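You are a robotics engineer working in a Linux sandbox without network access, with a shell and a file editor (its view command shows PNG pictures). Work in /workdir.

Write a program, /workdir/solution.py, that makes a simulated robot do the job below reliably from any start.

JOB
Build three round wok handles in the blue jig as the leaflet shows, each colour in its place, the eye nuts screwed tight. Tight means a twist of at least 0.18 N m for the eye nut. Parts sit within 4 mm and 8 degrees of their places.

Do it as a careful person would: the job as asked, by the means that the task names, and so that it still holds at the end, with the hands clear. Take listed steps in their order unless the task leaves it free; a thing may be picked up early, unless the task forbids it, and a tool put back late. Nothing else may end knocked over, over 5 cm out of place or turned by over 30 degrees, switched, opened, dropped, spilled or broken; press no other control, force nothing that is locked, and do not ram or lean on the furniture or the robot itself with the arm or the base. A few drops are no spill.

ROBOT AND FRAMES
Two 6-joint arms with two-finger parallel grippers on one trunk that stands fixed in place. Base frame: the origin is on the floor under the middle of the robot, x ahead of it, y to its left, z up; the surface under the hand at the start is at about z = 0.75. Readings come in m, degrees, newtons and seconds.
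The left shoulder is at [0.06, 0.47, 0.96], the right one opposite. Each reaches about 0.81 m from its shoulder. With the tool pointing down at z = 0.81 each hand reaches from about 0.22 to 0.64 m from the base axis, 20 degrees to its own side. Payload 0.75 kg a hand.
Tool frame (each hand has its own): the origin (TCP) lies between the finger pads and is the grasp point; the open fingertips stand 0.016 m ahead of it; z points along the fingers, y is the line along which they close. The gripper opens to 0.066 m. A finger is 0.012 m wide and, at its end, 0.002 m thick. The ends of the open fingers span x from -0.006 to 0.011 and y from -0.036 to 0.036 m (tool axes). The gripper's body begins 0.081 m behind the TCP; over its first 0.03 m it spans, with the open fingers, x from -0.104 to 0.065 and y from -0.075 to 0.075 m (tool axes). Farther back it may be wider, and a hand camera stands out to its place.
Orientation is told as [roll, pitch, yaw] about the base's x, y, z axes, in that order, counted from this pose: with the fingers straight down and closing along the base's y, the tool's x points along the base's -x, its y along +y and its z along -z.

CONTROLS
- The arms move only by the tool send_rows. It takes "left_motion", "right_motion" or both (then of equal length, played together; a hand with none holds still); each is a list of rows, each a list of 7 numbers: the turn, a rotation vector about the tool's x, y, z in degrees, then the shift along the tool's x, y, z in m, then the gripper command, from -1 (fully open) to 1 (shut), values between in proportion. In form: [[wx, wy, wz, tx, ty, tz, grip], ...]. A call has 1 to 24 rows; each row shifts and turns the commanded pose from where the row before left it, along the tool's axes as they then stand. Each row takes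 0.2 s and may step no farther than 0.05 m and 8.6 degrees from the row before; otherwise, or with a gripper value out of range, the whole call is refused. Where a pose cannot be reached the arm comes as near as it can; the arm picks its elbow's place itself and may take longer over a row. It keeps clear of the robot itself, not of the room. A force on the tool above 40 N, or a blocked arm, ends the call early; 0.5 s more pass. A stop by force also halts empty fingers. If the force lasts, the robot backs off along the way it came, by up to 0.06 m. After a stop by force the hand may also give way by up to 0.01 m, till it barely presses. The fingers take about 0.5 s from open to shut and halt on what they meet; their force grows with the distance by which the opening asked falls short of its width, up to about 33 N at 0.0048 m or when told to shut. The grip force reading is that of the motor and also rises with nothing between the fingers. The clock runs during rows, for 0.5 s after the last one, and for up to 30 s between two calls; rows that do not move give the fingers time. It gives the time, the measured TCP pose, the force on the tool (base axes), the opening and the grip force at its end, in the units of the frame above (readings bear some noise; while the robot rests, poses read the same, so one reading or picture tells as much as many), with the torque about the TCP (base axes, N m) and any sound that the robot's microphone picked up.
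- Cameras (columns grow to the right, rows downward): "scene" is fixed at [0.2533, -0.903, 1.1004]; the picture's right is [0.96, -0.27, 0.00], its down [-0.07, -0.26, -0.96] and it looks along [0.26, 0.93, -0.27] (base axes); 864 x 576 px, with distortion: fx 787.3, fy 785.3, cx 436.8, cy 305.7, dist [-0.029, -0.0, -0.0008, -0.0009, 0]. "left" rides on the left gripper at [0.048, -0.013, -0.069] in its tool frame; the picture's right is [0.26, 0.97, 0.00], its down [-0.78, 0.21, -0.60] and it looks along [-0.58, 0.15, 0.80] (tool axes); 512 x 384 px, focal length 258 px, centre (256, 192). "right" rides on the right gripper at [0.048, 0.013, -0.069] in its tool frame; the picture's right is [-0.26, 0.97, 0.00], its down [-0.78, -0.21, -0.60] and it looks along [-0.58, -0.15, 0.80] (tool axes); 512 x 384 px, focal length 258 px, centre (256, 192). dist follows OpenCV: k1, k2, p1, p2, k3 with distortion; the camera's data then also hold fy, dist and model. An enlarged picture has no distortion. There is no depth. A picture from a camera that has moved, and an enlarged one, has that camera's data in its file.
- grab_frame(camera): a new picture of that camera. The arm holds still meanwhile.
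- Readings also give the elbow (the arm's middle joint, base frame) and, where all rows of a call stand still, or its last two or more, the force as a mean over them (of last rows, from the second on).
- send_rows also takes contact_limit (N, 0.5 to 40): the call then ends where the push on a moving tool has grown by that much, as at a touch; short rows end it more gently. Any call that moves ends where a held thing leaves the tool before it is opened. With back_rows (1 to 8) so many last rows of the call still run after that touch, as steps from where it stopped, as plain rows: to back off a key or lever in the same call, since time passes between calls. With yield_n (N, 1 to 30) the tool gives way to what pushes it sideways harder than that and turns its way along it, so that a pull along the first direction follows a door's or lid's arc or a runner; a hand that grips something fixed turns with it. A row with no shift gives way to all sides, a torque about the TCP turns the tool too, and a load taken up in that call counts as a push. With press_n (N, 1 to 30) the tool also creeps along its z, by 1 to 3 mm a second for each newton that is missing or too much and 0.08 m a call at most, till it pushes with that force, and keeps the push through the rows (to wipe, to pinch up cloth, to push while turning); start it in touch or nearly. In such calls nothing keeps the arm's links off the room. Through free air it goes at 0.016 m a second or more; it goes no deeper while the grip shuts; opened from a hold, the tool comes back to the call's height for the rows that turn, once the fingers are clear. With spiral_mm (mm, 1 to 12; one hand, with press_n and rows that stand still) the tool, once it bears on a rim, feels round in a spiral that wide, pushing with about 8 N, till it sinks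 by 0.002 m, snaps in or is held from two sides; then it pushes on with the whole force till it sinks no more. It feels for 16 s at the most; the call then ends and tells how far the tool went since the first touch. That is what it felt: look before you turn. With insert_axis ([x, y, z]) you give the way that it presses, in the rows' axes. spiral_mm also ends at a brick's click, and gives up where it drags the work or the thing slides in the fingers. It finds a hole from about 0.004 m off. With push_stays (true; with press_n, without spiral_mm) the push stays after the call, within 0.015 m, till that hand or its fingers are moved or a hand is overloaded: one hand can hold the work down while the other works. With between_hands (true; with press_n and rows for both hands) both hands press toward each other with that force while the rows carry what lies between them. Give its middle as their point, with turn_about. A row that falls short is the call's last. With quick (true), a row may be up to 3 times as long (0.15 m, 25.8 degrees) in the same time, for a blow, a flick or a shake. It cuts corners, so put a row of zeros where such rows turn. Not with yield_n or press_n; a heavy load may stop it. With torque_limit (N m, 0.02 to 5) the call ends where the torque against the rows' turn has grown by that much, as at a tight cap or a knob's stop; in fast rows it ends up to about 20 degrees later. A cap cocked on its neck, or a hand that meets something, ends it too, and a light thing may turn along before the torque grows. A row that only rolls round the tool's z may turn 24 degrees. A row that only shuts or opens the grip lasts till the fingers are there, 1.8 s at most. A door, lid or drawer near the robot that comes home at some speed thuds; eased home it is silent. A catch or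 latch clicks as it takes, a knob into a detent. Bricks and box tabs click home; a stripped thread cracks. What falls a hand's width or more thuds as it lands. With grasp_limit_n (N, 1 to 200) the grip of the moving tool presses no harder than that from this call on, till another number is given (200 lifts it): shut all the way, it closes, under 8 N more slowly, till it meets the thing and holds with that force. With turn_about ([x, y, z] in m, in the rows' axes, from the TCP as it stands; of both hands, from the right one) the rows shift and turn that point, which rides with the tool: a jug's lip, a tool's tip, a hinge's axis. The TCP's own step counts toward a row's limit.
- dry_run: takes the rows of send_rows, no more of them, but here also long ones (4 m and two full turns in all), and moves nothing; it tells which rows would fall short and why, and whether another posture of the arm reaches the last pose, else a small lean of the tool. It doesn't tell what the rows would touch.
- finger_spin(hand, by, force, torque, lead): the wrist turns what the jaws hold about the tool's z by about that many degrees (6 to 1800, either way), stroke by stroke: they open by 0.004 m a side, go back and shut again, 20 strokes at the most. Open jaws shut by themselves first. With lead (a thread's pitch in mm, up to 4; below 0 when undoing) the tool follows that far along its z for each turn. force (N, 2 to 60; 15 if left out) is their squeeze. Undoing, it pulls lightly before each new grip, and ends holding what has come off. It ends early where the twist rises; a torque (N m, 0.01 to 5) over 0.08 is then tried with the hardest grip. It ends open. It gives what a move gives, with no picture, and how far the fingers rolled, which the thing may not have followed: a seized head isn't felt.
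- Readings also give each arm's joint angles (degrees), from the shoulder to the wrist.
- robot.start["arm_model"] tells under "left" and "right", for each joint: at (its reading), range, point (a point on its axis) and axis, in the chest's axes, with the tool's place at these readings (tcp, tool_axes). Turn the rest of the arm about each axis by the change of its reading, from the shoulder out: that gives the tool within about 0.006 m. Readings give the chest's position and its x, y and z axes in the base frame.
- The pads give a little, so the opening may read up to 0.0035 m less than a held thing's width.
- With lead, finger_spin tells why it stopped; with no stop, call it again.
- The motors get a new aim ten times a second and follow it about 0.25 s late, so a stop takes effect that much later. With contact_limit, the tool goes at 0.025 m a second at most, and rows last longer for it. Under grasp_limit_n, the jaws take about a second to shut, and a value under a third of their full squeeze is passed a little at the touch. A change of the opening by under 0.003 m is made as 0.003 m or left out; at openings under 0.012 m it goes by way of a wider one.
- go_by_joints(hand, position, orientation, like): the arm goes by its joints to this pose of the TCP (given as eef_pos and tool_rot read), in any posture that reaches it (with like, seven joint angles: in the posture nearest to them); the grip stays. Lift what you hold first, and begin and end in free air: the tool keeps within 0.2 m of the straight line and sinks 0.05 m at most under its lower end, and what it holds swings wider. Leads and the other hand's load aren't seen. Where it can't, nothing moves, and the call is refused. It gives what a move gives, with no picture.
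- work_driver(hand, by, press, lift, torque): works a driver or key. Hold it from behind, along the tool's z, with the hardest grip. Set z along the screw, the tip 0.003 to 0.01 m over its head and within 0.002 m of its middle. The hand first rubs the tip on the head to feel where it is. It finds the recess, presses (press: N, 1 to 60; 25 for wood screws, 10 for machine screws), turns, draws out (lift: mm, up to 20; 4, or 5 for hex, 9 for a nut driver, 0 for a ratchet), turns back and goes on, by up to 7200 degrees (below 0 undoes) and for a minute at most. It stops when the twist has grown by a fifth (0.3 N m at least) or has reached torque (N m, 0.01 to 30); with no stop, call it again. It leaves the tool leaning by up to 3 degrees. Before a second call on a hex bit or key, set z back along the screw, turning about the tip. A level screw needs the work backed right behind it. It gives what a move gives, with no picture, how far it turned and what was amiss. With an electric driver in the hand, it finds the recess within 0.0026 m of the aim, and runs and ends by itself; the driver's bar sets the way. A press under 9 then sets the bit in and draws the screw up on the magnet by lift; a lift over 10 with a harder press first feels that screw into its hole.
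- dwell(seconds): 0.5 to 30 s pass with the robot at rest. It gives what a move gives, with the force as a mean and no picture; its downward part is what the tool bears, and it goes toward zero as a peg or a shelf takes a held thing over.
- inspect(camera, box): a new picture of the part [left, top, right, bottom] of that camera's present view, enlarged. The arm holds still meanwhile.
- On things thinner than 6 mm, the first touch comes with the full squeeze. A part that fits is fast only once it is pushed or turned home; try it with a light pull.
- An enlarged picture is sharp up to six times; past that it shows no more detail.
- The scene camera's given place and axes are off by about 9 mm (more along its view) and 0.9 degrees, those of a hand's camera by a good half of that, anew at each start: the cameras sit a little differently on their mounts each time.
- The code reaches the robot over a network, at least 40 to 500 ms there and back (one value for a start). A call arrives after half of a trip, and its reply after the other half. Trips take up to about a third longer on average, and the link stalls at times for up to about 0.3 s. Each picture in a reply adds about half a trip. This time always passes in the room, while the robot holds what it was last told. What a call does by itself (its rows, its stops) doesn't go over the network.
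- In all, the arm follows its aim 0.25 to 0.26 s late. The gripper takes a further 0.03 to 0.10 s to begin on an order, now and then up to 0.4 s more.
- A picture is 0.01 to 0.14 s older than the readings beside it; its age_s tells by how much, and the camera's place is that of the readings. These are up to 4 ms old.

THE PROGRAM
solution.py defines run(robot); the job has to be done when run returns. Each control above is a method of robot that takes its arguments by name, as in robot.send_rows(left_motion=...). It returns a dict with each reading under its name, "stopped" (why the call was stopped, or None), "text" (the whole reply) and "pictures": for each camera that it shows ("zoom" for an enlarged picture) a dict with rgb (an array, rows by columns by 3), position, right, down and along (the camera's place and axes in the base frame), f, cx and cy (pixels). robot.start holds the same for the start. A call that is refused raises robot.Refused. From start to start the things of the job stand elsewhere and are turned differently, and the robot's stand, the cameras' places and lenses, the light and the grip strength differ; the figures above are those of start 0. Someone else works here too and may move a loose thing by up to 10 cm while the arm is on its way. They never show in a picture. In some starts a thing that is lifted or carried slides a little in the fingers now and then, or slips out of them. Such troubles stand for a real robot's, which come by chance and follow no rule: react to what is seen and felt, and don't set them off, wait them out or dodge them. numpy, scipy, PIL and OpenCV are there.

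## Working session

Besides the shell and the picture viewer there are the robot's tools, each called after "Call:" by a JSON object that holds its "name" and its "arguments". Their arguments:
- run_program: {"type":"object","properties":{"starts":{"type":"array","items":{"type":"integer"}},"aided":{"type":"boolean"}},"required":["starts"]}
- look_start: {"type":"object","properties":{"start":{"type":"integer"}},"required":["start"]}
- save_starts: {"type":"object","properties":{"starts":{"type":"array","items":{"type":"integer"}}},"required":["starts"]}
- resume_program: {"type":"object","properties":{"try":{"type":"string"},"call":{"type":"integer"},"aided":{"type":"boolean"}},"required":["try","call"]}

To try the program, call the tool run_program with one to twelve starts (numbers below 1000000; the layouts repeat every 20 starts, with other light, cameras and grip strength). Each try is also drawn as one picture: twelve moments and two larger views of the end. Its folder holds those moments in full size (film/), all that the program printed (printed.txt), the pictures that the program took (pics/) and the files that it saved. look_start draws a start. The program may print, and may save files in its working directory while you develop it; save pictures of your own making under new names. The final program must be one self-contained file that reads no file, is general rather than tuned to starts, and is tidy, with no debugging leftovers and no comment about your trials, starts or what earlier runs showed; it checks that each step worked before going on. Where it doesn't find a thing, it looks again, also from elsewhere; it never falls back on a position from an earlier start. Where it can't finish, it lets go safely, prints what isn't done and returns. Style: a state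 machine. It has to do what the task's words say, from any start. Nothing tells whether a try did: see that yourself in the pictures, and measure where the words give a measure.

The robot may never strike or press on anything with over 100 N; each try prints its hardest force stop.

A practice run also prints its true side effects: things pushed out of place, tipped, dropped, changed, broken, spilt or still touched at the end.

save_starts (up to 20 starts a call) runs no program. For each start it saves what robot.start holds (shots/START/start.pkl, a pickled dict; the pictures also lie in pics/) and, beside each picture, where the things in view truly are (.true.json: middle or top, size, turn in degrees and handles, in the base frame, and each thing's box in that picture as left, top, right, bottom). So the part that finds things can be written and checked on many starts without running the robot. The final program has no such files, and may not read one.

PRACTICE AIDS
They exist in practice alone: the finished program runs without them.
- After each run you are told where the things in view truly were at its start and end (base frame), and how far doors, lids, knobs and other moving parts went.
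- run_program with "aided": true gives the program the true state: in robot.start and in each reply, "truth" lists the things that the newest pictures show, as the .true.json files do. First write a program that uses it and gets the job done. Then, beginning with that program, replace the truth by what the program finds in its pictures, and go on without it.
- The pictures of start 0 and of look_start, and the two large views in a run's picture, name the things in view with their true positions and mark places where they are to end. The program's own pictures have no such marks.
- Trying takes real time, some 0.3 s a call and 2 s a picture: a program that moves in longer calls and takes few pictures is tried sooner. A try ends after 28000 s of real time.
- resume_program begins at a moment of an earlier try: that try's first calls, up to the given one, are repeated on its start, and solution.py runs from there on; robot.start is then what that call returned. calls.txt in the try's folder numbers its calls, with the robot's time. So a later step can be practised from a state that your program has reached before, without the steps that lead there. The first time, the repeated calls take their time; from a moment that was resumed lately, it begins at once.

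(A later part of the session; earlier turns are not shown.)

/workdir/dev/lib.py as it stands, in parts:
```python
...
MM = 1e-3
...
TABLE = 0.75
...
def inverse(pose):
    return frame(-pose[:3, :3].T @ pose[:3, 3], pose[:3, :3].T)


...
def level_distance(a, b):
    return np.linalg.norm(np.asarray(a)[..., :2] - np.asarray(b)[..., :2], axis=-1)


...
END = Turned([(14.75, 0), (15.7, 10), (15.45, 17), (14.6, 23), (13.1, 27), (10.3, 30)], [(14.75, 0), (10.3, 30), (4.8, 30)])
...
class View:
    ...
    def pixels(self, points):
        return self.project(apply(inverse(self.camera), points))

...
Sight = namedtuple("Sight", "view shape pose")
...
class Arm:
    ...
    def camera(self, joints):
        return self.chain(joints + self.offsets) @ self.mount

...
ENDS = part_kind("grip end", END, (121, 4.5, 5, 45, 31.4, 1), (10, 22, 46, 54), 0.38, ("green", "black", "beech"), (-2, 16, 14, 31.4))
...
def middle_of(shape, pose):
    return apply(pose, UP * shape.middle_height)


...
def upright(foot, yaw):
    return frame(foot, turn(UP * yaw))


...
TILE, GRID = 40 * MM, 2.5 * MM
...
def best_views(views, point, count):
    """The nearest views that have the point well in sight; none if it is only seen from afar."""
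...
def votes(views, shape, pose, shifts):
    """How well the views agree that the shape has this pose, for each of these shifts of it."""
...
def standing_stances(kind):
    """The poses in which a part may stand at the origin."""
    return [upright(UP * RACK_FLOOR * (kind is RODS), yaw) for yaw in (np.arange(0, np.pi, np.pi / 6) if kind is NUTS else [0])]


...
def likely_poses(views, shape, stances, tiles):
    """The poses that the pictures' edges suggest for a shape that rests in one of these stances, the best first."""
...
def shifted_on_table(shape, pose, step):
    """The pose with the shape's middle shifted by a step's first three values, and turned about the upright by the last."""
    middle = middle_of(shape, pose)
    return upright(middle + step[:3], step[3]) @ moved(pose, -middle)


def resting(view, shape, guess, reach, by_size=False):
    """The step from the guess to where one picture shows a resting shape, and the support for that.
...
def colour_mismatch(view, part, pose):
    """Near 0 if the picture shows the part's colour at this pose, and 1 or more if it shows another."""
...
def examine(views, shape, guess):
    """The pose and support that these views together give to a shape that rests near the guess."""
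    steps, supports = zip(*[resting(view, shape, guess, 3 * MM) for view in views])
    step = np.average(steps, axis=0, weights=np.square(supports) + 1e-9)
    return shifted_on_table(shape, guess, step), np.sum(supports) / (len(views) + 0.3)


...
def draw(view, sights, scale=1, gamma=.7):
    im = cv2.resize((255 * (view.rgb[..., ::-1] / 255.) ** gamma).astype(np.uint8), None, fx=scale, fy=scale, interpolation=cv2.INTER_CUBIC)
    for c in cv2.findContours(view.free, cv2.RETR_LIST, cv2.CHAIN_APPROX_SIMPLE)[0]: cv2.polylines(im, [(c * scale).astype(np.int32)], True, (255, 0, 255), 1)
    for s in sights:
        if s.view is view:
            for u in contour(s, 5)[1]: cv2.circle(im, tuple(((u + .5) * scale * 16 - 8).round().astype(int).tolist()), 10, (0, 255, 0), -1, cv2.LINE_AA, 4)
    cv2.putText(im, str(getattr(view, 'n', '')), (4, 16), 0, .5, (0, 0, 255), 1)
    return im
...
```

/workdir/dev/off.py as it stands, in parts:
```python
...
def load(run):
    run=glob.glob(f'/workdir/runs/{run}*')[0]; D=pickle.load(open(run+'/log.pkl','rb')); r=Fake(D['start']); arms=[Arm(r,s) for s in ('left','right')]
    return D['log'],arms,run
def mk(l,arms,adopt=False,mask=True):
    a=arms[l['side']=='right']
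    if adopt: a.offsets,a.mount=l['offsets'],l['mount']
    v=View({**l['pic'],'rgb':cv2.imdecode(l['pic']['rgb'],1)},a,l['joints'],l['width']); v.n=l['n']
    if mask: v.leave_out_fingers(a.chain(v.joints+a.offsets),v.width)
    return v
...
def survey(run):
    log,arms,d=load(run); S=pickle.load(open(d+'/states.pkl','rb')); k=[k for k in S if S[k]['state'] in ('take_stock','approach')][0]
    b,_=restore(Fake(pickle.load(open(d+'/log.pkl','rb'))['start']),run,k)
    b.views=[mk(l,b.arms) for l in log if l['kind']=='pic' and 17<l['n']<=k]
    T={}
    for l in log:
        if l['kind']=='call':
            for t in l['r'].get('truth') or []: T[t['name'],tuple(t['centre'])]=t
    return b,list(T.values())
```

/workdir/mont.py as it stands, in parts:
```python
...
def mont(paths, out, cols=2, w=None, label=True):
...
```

```bash
cd /workdir/dev && cat > t60.py <<'EOF'
from off import *
lib.say=lambda *a:None
np.set_printoptions(precision=3,suppress=True,linewidth=200)
b,T=survey('039_start165')
tiles=b.tiles(b.jig[:3,3],np.inf)
kind=ENDS
for guess in likely_poses(b.views,kind.shape,standing_stances(kind),tiles):
    if near:=best_views(b.views,guess[:3,3],5):
        pose,support=examine(near,kind.shape,guess)
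        print(pose[:3,3],'%.2f'%support,[(p.colour,'%.2f'%np.median([colour_mismatch(v,p,pose) for v in near])) for p in b.parts if p.kind is kind])
g=upright((0.516,-0.371,TABLE),0)
near=best_views(b.views,g[:3,3],5); ims=[]
part=[p for p in b.parts if p.kind is ENDS and p.colour=='green'][0]
for v in near:
    step,s=resting(v,END,g,6*MM); p=shifted_on_table(END,g,step); print(v.n,step,s,colour_mismatch(v,part,p),np.linalg.norm(v.camera[:3,3]-g[:3,3]))
    im=draw(v,[Sight(v,END,inverse(v.camera)@p)],3); u=(v.pixels(middle_of(END,p))*3).astype(int); im=np.pad(im,((150,150),(150,150),(0,0)))[u[1]:u[1]+300,u[0]:u[0]+300]; ims.append(im)
mont(ims,'../v/a.png',5)
print([(str(p),p.foot) for p in b.parts if p.pose is not None and level_distance(p.foot,g[:3,3])<.05])
EOF
python3 t60.py; python3 t53.py 039_start165 039_start170
```

```text
[ 0.452 -0.314  0.75 ] 0.55 [('green', '1.73'), ('black', '0.24'), ('beech', '3.11')]
[ 0.512 -0.374  0.75 ] 0.44 [('green', '0.23'), ('black', '2.14'), ('beech', '4.07')]
[ 0.485 -0.239  0.75 ] 0.51 [('green', '2.20'), ('black', '2.26'), ('beech', '0.13')]
[0.363 0.017 0.75 ] 0.30 [('green', '3.84'), ('black', '2.65'), ('beech', '4.11')]
[0.536 0.238 0.75 ] 0.38 [('green', '2.09'), ('black', '2.19'), ('beech', '1.76')]
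[0.536 0.152 0.75 ] 0.22 [('green', '2.48'), ('black', '2.90'), ('beech', '2.28')]
[ 0.705 -0.326  0.75 ] 0.34 [('green', '0.58'), ('black', '2.20'), ('beech', '4.58')]
[0.393 0.139 0.75 ] 0.29 [('green', '2.12'), ('black', '2.25'), ('beech', '1.73')]
[0.4   0.241 0.75 ] 0.34 [('green', '2.24'), ('black', '2.44'), ('beech', '1.79')]
[0.448 0.333 0.75 ] 0.35 [('green', '2.29'), ('black', '2.54'), ('beech', '1.76')]
[0.474 0.079 0.75 ] 0.25 [('green', '1.92'), ('black', '1.61'), ('beech', '1.75')]
[0.629 0.219 0.75 ] 0.23 [('green', '2.14'), ('black', '2.32'), ('beech', '1.68')]
[0.629 0.281 0.75 ] 0.30 [('green', '2.08'), ('black', '2.15'), ('beech', '1.71')]
[ 0.639 -0.205  0.75 ] 0.37 [('green', '2.17'), ('black', '0.73'), ('beech', '4.26')]
[0.629 0.161 0.75 ] 0.31 [('green', '2.09'), ('black', '2.19'), ('beech', '1.77')]
[ 0.741 -0.062  0.75 ] 0.32 [('green', '1.59'), ('black', '0.82'), ('beech', '2.61')]
[0.733 0.101 0.75 ] 0.32 [('green', '1.47'), ('black', '0.81'), ('beech', '2.65')]
[ 0.373 -0.156  0.75 ] 0.30 [('green', '1.85'), ('black', '1.57'), ('beech', '1.37')]
[ 0.782 -0.177  0.75 ] 0.28 [('green', '1.95'), ('black', '1.19'), ('beech', '2.01')]
[ 0.357 -0.339  0.75 ] 0.28 [('green', '1.87'), ('black', '1.65'), ('beech', '1.25')]
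40 [-0.003 -0.002  0.    -0.   ] 0.5218258908425805 0.21098021279273627 0.3288417743814509
96 [-0.004 -0.001  0.     0.   ] 0.4553417538391995 0.16472309709923724 0.3370165286836925
46 [-0.005 -0.003  0.     0.   ] 0.5501925733067421 0.25950842690800335 0.3464549514263645
102 [-0.004 -0.002  0.    -0.   ] 0.4940223630642568 0.21942452341826832 0.3584529409579505
48 [-0.003 -0.003  0.    -0.   ] 0.45694299530744037 0.30284508147516703 0.41056567413089284
[('green grip end', array([ 0.512, -0.374,  0.75 ]))]
039_start165 rod 0.57/0.33/T0.00 guard 0.69/0.21/T0.00 grip 0.44/0.25/T0.00 band 0.62/0.09/T0.00 end 0.43/0.26/T0.00 nut 0.44/0.27/T0.00 [] 0
039_start170 rod 0.60/0.35/T0.00 guard 0.66/0.19/T0.28 grip 0.69/0.28/T0.27 band 0.69/-0.04/T0.21 end 0.52/0.31/T0.00 nut 0.48/0.31/T0.30 [] [ 0.46 -0.54]
```

View /workdir/v/a.png

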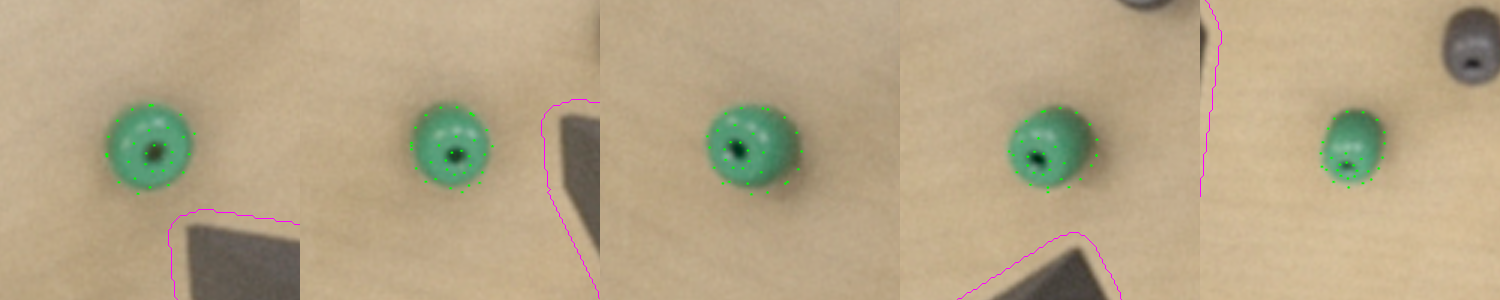

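```bash
cd /workdir && head -20 runs/039_start165/out.txt; P=runs/038_start165/pics; ls $P | grep png | sed -n 1,40p | tr '\n' ' '
```

```text
[0] study_fingers
[9]   mount [-2.44 -1.45  7.92] [ 0.06 -0.03 -0.06] [0.98 0.89 0.95 0.93]
[16]   mount [-2.91 -5.55 -6.45] [ 0.21 -0.06  0.36] [0.9  0.93 0.93 0.94]
[16] survey
[73]   calib [9, 9] [-5.74 -4.39 -0.04] [ 1.22 -0.29  0.15 -0.01  1.98 -0.06  0.6   0.53  0.48 -0.59 -2.53  1.96  1.18] rms 0.3648487357937675
[73]   calib [9, 9] [-5.8  -4.6  -0.06] [ 1.26 -0.29  0.14 -0.    2.01 -0.07  0.61  0.53  0.52 -0.64 -2.53  1.99  1.16] rms 0.3365583668479792
[73] take_stock
[73]   found white grip band [448.58 333.93 756.  ]  0 0.68
[73]   found steel flame guard [404.82 241.32 756.  ]  0 0.66
[73]   found yellow grip band [540.99 154.52 756.  ]  -0 0.66
[73]   found steel flame guard [398.67 137.19 756.  ]  -0 0.65
[73]   found steel flame guard [541.34 236.76 756.  ]  0 0.65
[73]   found beech long grip [ 581.58 -264.77  780.  ]  0 0.62
[73]   found red grip band [365.53  16.5  756.  ]  0 0.61
[73]   found steel socket rod [620.08 219.85 784.  ]  -0 0.61
[73]   found chrome eye nut [ 358.69 -341.11  770.  ]  91 0.59
[73]   found steel socket rod [620.63 280.27 784.  ]  -0 0.58
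[73]   found steel socket rod [619.64 160.27 784.  ]  0 0.58
[73]   found chrome eye nut [ 362.93 -293.77  770.  ]  89 0.57
[73]   found black long grip [ 636.05 -205.82  780.  ]  -0 0.56
000_left.png 000_right.png 000_scene.png 006_left.png 007_zoom.png 010_left.png 011_zoom.png 015_right.png 016_zoom.png 018_right.png 019_zoom.png 023_left.png 026_left.png 028_left.png 031_left.png 033_left.png 036_left.png 038_left.png 041_left.png 043_left.png 047_right.png 050_right.png 052_right.png 055_right.png 057_right.png 060_right.png 062_right.png 065_right.png 067_right.png 070_right.png 072_right.png 073_right.png 076_right.png 078_right.png 081_right.png 085_left.png 086_left.png 088_left.png 091_left.png 094_left.png 
```

```bash
cd /workdir/dev && cat > t61.py <<'EOF'
from off import *
lib.say=lambda *a:None
np.set_printoptions(precision=3,suppress=True,linewidth=200)
b,T=survey('039_start165')
allv=b.views
for lo,hi in ((0,73),(73,200)):
  views=[v for v in allv if lo<v.n<=hi]
  tiles=b.tiles(np.array([0.512,-0.374,.75]),.045)
  steps = np.arange(-TILE / 2, TILE / 2, GRID) + GRID / 2
  shifts= np.array(list(product(steps, steps, [0])))
  for tile in tiles:
    near=best_views(views,tile,4); sc=votes(near,END,upright(tile,0),shifts); print(tile,len(near),[v.n for v in near],'%.2f'%sc.max(),tile+shifts[sc.argmax()])
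  for guess in likely_poses(views,END,standing_stances(ENDS),tiles):
    near=best_views(views,guess[:3,3],5); print(guess[:3,3],[(v.n,round(resting(v,END,guess,3*MM)[1],2)) for v in near],examine(near,END,guess)[1])
EOF
python3 t61.py; cd ..; ls -d runs/0{33,36,37}_* | wc -l
```

```text
[ 0.5  -0.4   0.75] 4 [40, 46, 38, 48] 0.57 [ 0.509 -0.381  0.75 ]
[ 0.5  -0.36  0.75] 4 [40, 46, 48, 38] 0.75 [ 0.509 -0.374  0.75 ]
[ 0.54 -0.4   0.75] 4 [44, 40, 46, 38] 0.28 [ 0.521 -0.381  0.75 ]
[ 0.54 -0.36  0.75] 4 [44, 46, 48, 38] 0.39 [ 0.521 -0.371  0.75 ]
[ 0.509 -0.374  0.75 ] [(40, np.float64(0.26)), (46, np.float64(0.47)), (48, np.float64(0.37)), (38, np.float64(0.32)), (50, np.float64(0.41))] 0.34565354522451786
[ 0.5  -0.4   0.75] 4 [96, 102, 94, 87] 0.59 [ 0.511 -0.381  0.75 ]
[ 0.5  -0.36  0.75] 3 [96, 102, 87] 0.73 [ 0.511 -0.374  0.75 ]
[ 0.54 -0.4   0.75] 3 [96, 94, 87] 0.35 [ 0.521 -0.381  0.75 ]
[ 0.54 -0.36  0.75] 3 [96, 89, 87] 0.44 [ 0.521 -0.379  0.75 ]
[ 0.511 -0.374  0.75 ] [(96, np.float64(0.4)), (102, np.float64(0.47)), (87, np.float64(0.5))] 0.41627651935831506
30
```

```bash
cd /workdir/dev && cat > t62.py <<'EOF'
from off import *
lib.say=lambda *a:None
cases={'037_start140':(0.431,-0.063),'037_start141':(0.542,-0.202),'037_start145':(0.685,-0.389),'037_start151':(0.434,0.12),'037_start153':(0.551,-0.032),'037_start154':(0.455,-0.162)}
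ims=[]
for run,xy in cases.items():
    log,arms,d=load(run); S=pickle.load(open(d+'/states.pkl','rb')); ks=sorted(S)
    print(run,[(k,S[k]['state'][:8]) for k in ks[-16:]])
    pics=[l for l in log if l['kind']=='pic'][-30:]; views=[mk(l,arms,True) for l in pics if l['pic']['f']<300]
    p=np.r_[xy,.765]
    for v in best_views(views,p,3):
        im=draw(v,[],3); u=(v.pixels(p)*3).astype(int); im=np.pad(im,((130,130),(130,130),(0,0)))[u[1]:u[1]+260,u[0]:u[0]+260].copy(); cv2.putText(im,run[-3:]+' '+str(v.n),(4,16),0,.5,(0,0,255),1); ims.append(im)
    while len(ims)%3: ims.append(ims[-1]*0)
mont(ims,'../v/a.png',6)
EOF
python3 t62.py; grep -vE '^\s*(say|note)\(' ../src/a_geo.py | sed -n 1,200p | grep -A7 -E 'def (roll_into_plane|hand_axes|yaw_of|jaw_heading|nudge)'
```

```text
037_start140 [(652, 'insert'), (656, 'verify'), (657, 'approach'), (662, 'grasp'), (669, 'carry'), (670, 'leave_nu'), (673, 'verify_n'), (679, 'search_n'), (692, 'search_n'), (706, 'search_n'), (720, 'search_n'), (734, 'search_n'), (748, 'search_n'), (762, 'search_n'), (776, 'clear_ha'), (777, 'report')]
037_start141 [(620, 'grasp'), (626, 'carry'), (627, 'recover'), (629, 'search_n'), (640, 'approach'), (643, 'grasp'), (649, 'carry'), (652, 'set_down'), (657, 'search_n'), (668, 'search_n'), (678, 'search_n'), (688, 'search_n'), (698, 'search_n'), (708, 'search_n'), (718, 'clear_ha'), (719, 'report')]
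037_start145 [(454, 'grasp'), (464, 'carry'), (466, 'align'), (471, 'insert'), (475, 'verify'), (476, 'approach'), (480, 'grasp'), (488, 'carry'), (489, 'recover'), (492, 'search_n'), (499, 'search_n'), (506, 'search_n'), (513, 'search_n'), (520, 'search_n'), (527, 'clear_ha'), (528, 'report')]
037_start151 [(319, 'carry'), (322, 'align'), (330, 'insert'), (331, 'post_wat'), (332, 'align'), (336, 'insert'), (341, 'verify'), (342, 'approach'), (345, 'grasp'), (354, 'carry'), (355, 'recover'), (357, 'search_n'), (369, 'search_e'), (406, 'search_e'), (444, 'clear_ha'), (445, 'report')]
037_start153 [(665, 'search_n'), (672, 'search_e'), (709, 'search_e'), (747, 'approach'), (751, 'recover'), (753, 'search_n'), (760, 'search_e'), (798, 'search_e'), (836, 'approach'), (840, 'grasp'), (852, 'recover'), (855, 'search_n'), (865, 'search_e'), (902, 'search_e'), (940, 'clear_ha'), (941, 'report')]
037_start154 [(547, 'approach'), (551, 'grasp'), (558, 'carry'), (559, 'align'), (565, 'insert'), (570, 'verify'), (571, 'approach'), (574, 'grasp'), (583, 'carry'), (584, 'recover'), (586, 'verify'), (592, 'search_n'), (606, 'search_e'), (643, 'search_e'), (681, 'clear_ha'), (682, 'report')]
def nudge(six):
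    return frame(six[:3], turn(six[3:6]))


def moved(pose, shift):
    return frame(shift) @ pose


--
def yaw_of(pose):
    return np.arctan2(pose[1, 0], pose[0, 0])


def hand_axes(azimuth, lean):
    """Fingers down, leaning toward the azimuth, and closing along a level line."""
    return turn(UP * azimuth) @ turn([0, -lean, 0]) @ FINGERS_DOWN


def wrapped(angle, period=2 * np.pi):
    return (angle + period / 2) % period - period / 2

--
def jaw_heading(pose):
    """The level direction of the plane between the jaws."""
    return np.arctan2(-pose[0, 1], pose[1, 1])


def roll_into_plane(pose, yaw):
    """The roll, from a sixth of a turn back to a third forward, that lines the jaws up with an upright plane."""
    along_x, along_y, _ = heading(yaw + np.pi / 2) @ pose[:3, :3]
    return wrapped(np.arctan2(-along_x, along_y) - 30 * DEG, np.pi) + 30 * DEG


def level_distance(a, b):
    return np.linalg.norm(np.asarray(a)[..., :2] - np.asarray(b)[..., :2], axis=-1)
```

View /workdir/v/a.png

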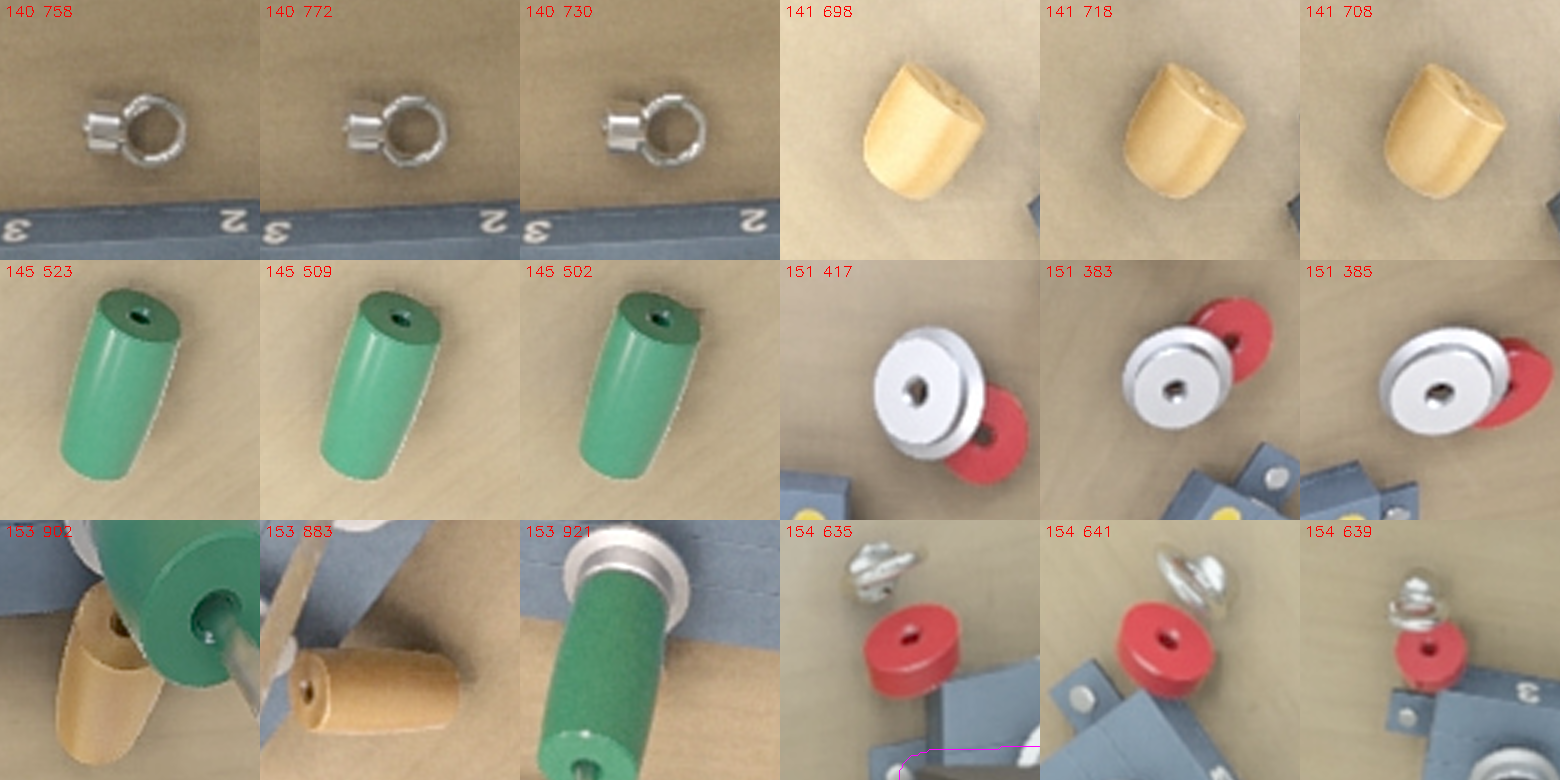

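```bash
cd /workdir && grep -n -iE 'DROP|approach|Trouble|found|shut|grasp|in hand|held' runs/037_start143/out.txt | tail -42 | cut -c1-170; grep -n 'say(\|note(' src/i_job.py src/g_find.py src/h_bench.py | cut -c1-200
```

```text
585:[1340] approach right chrome eye nut to 1 lean 28 az 60 cost 4.2 [ 0.43 -0.26  0.75] t 3179.4
588:[1353]   in hand [-0.66  1.04  1.71] [-1.16 -0.11  0.03] 0.52 0.0025 [([0.425, -0.26, 0.808], -123.0, 4, [0.787, 0.829])]
589:[1353] DROP chrome eye nut row 11 of 16 [ 0.42 -0.26  0.82]
591:[1354] TROUBLE carry the chrome eye nut is not in the fingers
594:[1368]   found chrome eye nut [316.61 -99.3  756.46] FALLEN -70 0.43
596:[1368] approach right chrome eye nut to None lean 0 az 20 cost 22.0 [ 0.33 -0.09  0.76] t 3246.2
599:[1375] TROUBLE grasp the chrome eye nut is not in the fingers
602:[1389]   found chrome eye nut [326.12 -98.93 756.46] FALLEN 118 0.50
604:[1389] approach right chrome eye nut to None lean 0 az 28 cost 23.3 [ 0.31 -0.11  0.76] t 3302.9
607:[1398]   in hand [-0.4  -0.46  3.85] [ 0.07 -1.7   0.25] 0.58 0.0273 [([0.322, -0.1, 0.79], 115.0, 104, [0.774, 0.805])]
609:[1401]   in hand [ 0.   -0.03 -0.02] [-3.47 -0.18  0.65] 0.61 0.0273 [([0.329, -0.198, 0.773], 133.0, 105, [0.757, 0.788])]
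610:[1405] approach right chrome eye nut to None lean 43 az 45 cost 12.3 [ 0.31 -0.22  0.76] t 3340.7
613:[1415] TROUBLE grasp the chrome eye nut is not in the fingers
616:[1430]   found chrome eye nut [ 308.89 -231.41  756.46] FALLEN -170 0.53
618:[1430] approach right chrome eye nut to None lean 46 az 100 cost 7.5 [ 0.31 -0.25  0.76] t 3399.1
621:[1439]   in hand [ 1.89 -0.45  1.67] [-0.17  0.89 -0.14] 0.37 0.0262 [([0.305, -0.229, 0.794], 178.0, 101, [0.778, 0.809])]
623:[1443]   in hand [-0.83 -0.84  2.59] [1.82 0.2  0.59] 0.45 0.0262 [([0.432, -0.258, 0.786], 51.0, 16, [0.762, 0.81])]
624:[1448] approach right chrome eye nut to 1 lean 28 az 60 cost 4.2 [ 0.43 -0.26  0.75] t 3444.9
627:[1458]   in hand [-0.39 -0.2   1.91] [ 0.12 -2.6  -0.23] 0.59 0.0036 [([0.431, -0.258, 0.807], 48.0, 3, [0.786, 0.828])]
629:[1461]   in hand [-0.53 -0.06  0.39] [ 0.28 -1.13  0.33] 0.70 0.0036 [([0.501, -0.03, 0.947], 60.0, 1, [0.927, 0.968])]
663:[1553] STOP send_rows stopped in row 2 (right hand): the held thing left the tool; the commanded pose is now the measured one
685:[1584] approach right chrome eye nut to None lean 8 az -60 cost 13.8 [ 0.38 -0.35  0.75] t 3712.5
688:[1596]   in hand [-1.55  0.58  0.61] [-0.1  -1.89 -0.16] 0.70 0.0021 [([0.498, -0.03, 0.927], 18.0, 0, [0.907, 0.947])]
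690:[1600]   in hand [-0.14 -0.33  0.78] [ 0.55 -0.06 -0.1 ] 0.50 0.0021 [([0.498, -0.03, 0.927], 18.0, 0, [0.907, 0.947])]
691:[1603] approach left chrome eye nut to 0 lean 24 az -90 cost 2.9 [ 0.31 -0.    0.75] t 3761.3
694:[1613]   in hand [-1.58  0.13  0.23] [-0.67 -2.09 -0.6 ] 0.60 0.0021 [([0.498, -0.03, 0.927], 18.0, 0, [0.907, 0.947])]
695:[1613] DROP chrome eye nut row 3 of 8 [ 0.31 -0.    0.82]
696:[1614] TROUBLE carry the chrome eye nut is not in the fingers
699:[1631]   found chrome eye nut [336.92  46.19 756.46] FALLEN 175 0.56
701:[1631] approach right chrome eye nut to None lean 15 az 85 cost 16.1 [0.34 0.03 0.76] t 3829.3
704:[1641]   in hand [ 1.08 -0.42  3.09] [ 0.7  -1.56 -1.58] 0.53 0.0271 [([0.498, -0.03, 0.927], 18.0, 0, [0.907, 0.947])]
706:[1645]   in hand [ 0.03 -0.02  0.07] [-0.96  0.62 -0.01] 0.53 0.0271 [([0.498, -0.03, 0.927], 18.0, 0, [0.907, 0.947])]
707:[1648] approach right chrome eye nut to None lean 46 az -0 cost 6.8 [ 0.37 -0.28  0.76] t 3879.7
710:[1656]   in hand [-0.1   0.06  2.49] [-0.55 -1.45  0.37] 0.48 0.0273 [([0.498, -0.03, 0.927], 18.0, 0, [0.907, 0.947])]
712:[1660]   in hand [-0.21 -0.42  1.27] [1.25 0.65 0.85] 0.61 0.0273 [([0.498, -0.03, 0.927], 18.0, 0, [0.907, 0.947])]
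713:[1664] approach right chrome eye nut to None lean 8 az 15 cost 11.5 [ 0.37 -0.18  0.75] t 3917.0
716:[1675]   in hand [-0.14 -0.22  1.62] [ 0.39 -0.86 -0.44] 0.65 0.0021 [([0.498, -0.03, 0.927], 18.0, 0, [0.907, 0.947])]
718:[1678]   in hand [-0.87 -0.21  1.13] [ 0.41 -1.83  0.13] 0.64 0.0021 [([0.498, -0.03, 0.927], 18.0, 0, [0.907, 0.947])]
719:[1682] approach left chrome eye nut to 0 lean 24 az -90 cost 2.9 [ 0.31 -0.    0.75] t 3956.9
722:[1694]   in hand [-1.08 -0.01  0.74] [-0.25 -2.44 -0.46] 0.62 0.0021 [([0.498, -0.03, 0.927], 18.0, 0, [0.907, 0.947])]
724:[1697]   in hand [-0.21  0.13  0.39] [-0.26 -0.51  0.34] 0.64 0.0021 [([0.498, -0.03, 0.927], 18.0, 0, [0.907, 0.947])]
729:[1703]   in hand [-0.1   0.07  0.12] [-0.19 -0.37  0.17] 0.63 0.0021 [([0.498, -0.03, 0.927], 18.0, 0, [0.907, 0.947])]
src/i_job.py:20:            say('TROUBLE', state.__name__, trouble)
src/i_job.py:122:        note(view, [(part.kind.shape, shifted_on_table(part.kind.shape, part.pose, step))])
src/i_job.py:123:        say('  standing', step * (1e3, 1e3, 1e3, 1 / DEG), '%.2f' % support, tr(self.robot, part.kind.name, part.foot))
src/i_job.py:140:            say('  grip off', difference(tool, arm.pose)[:3] * 1e3, arm.width)
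src/i_job.py:156:        note(view, [(part.kind.shape, view.camera @ inverse(arm.mount) @ pose)])
src/i_job.py:157:        say('  in hand', difference(self.in_hand, pose)[:3] * 1e3, difference(self.in_hand, pose)[3:] / DEG, '%.2f' % support, arm.width, tr(self.robot, part.kind.name, part.foot))
src/i_job.py:233:            note(view, [(shape, held), (mark[0], found)])
src/i_job.py:240:        say('  measure', shift * 1e3, 'bias', (shift + entry[:2] - guess[:2, 3]) * 1e3, 'tilt', tilt / DEG, (tilt - guess[:2, 2]) / DEG, 'spin', np.array(readings)[:, 2] / DEG, 'sup',
src/i_job.py:264:            say('    miss', (landing - entry)[:2] * 1e3, 'gap %.1f askew %.1f' % (gap * 1e3, askew / DEG))
src/i_job.py:277:        say('  entered', entered, '%.1f' % ((part.foot[2] - entry[2]) * 1e3), tr(self.robot, part.kind.name, entry))
src/i_job.py:287:        say('  deeper %.0f fall %.0f' % (depth * 1e3, (part.foot[2] - depth - target[2, 3]) * 1e3))
src/i_job.py:307:            note(view, [(part.kind.shape, pose)])
src/i_job.py:308:            say('  verify', (pose - part.pose)[:3, 3] * 1e3, '%.2f' % support, tr(self.robot, part.kind.name, part.foot))
src/i_job.py:322:        note(view, [(NUT, nut), (CROWN, crown)])
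src/i_job.py:326:        say('  on tip: aside %.1f sunk %.1f' % (aside * 1e3, depth * 1e3), '%.2f %.2f' % (nut_support, crown_support))
src/i_job.py:355:        note(view, [(NUT, pose)])
src/i_job.py:356:        say('  ring: turned %.0f phase %.0f %.2f' % (wrapped(yaw_of(pose) - part.yaw, np.pi) / DEG, roll_into_plane(arm.pose, yaw_of(pose)) / DEG, support), (pose - guess)[:3, 3] * 1e
src/i_job.py:377:        say('  stroke', self.strokes, '%.0f..%.0f %.2f' % (start / DEG, end / DEG, twist), arm.width, (arm.pose - self.round_ring())[:3, 3] * 1e3)
src/i_job.py:398:        say('  face: lean %.0f askew %.0f stretch %.3f' % (np.arccos(-goal[2, 2]) / DEG, goal[2, 1] / DEG, arm.stretch(goal)))
src/i_job.py:409:            say('    step', '%.0f %.2f' % (jaw_heading(arm.pose) / DEG, arm.twist()), arm.width, (arm.pose - self.round_ring())[:3, 3] * 1e3)
src/i_job.py:491:        note(self.views[-1], [])
src/i_job.py:492:        say('  truth', tr(self.robot, part.kind.name, spot))
src/g_find.py:124:            say('  found', part, part.middle * 1e3, 'FALLEN' * int(is_fallen(pose)), '%.0f %.2f' % (part.yaw / DEG, merit))
```

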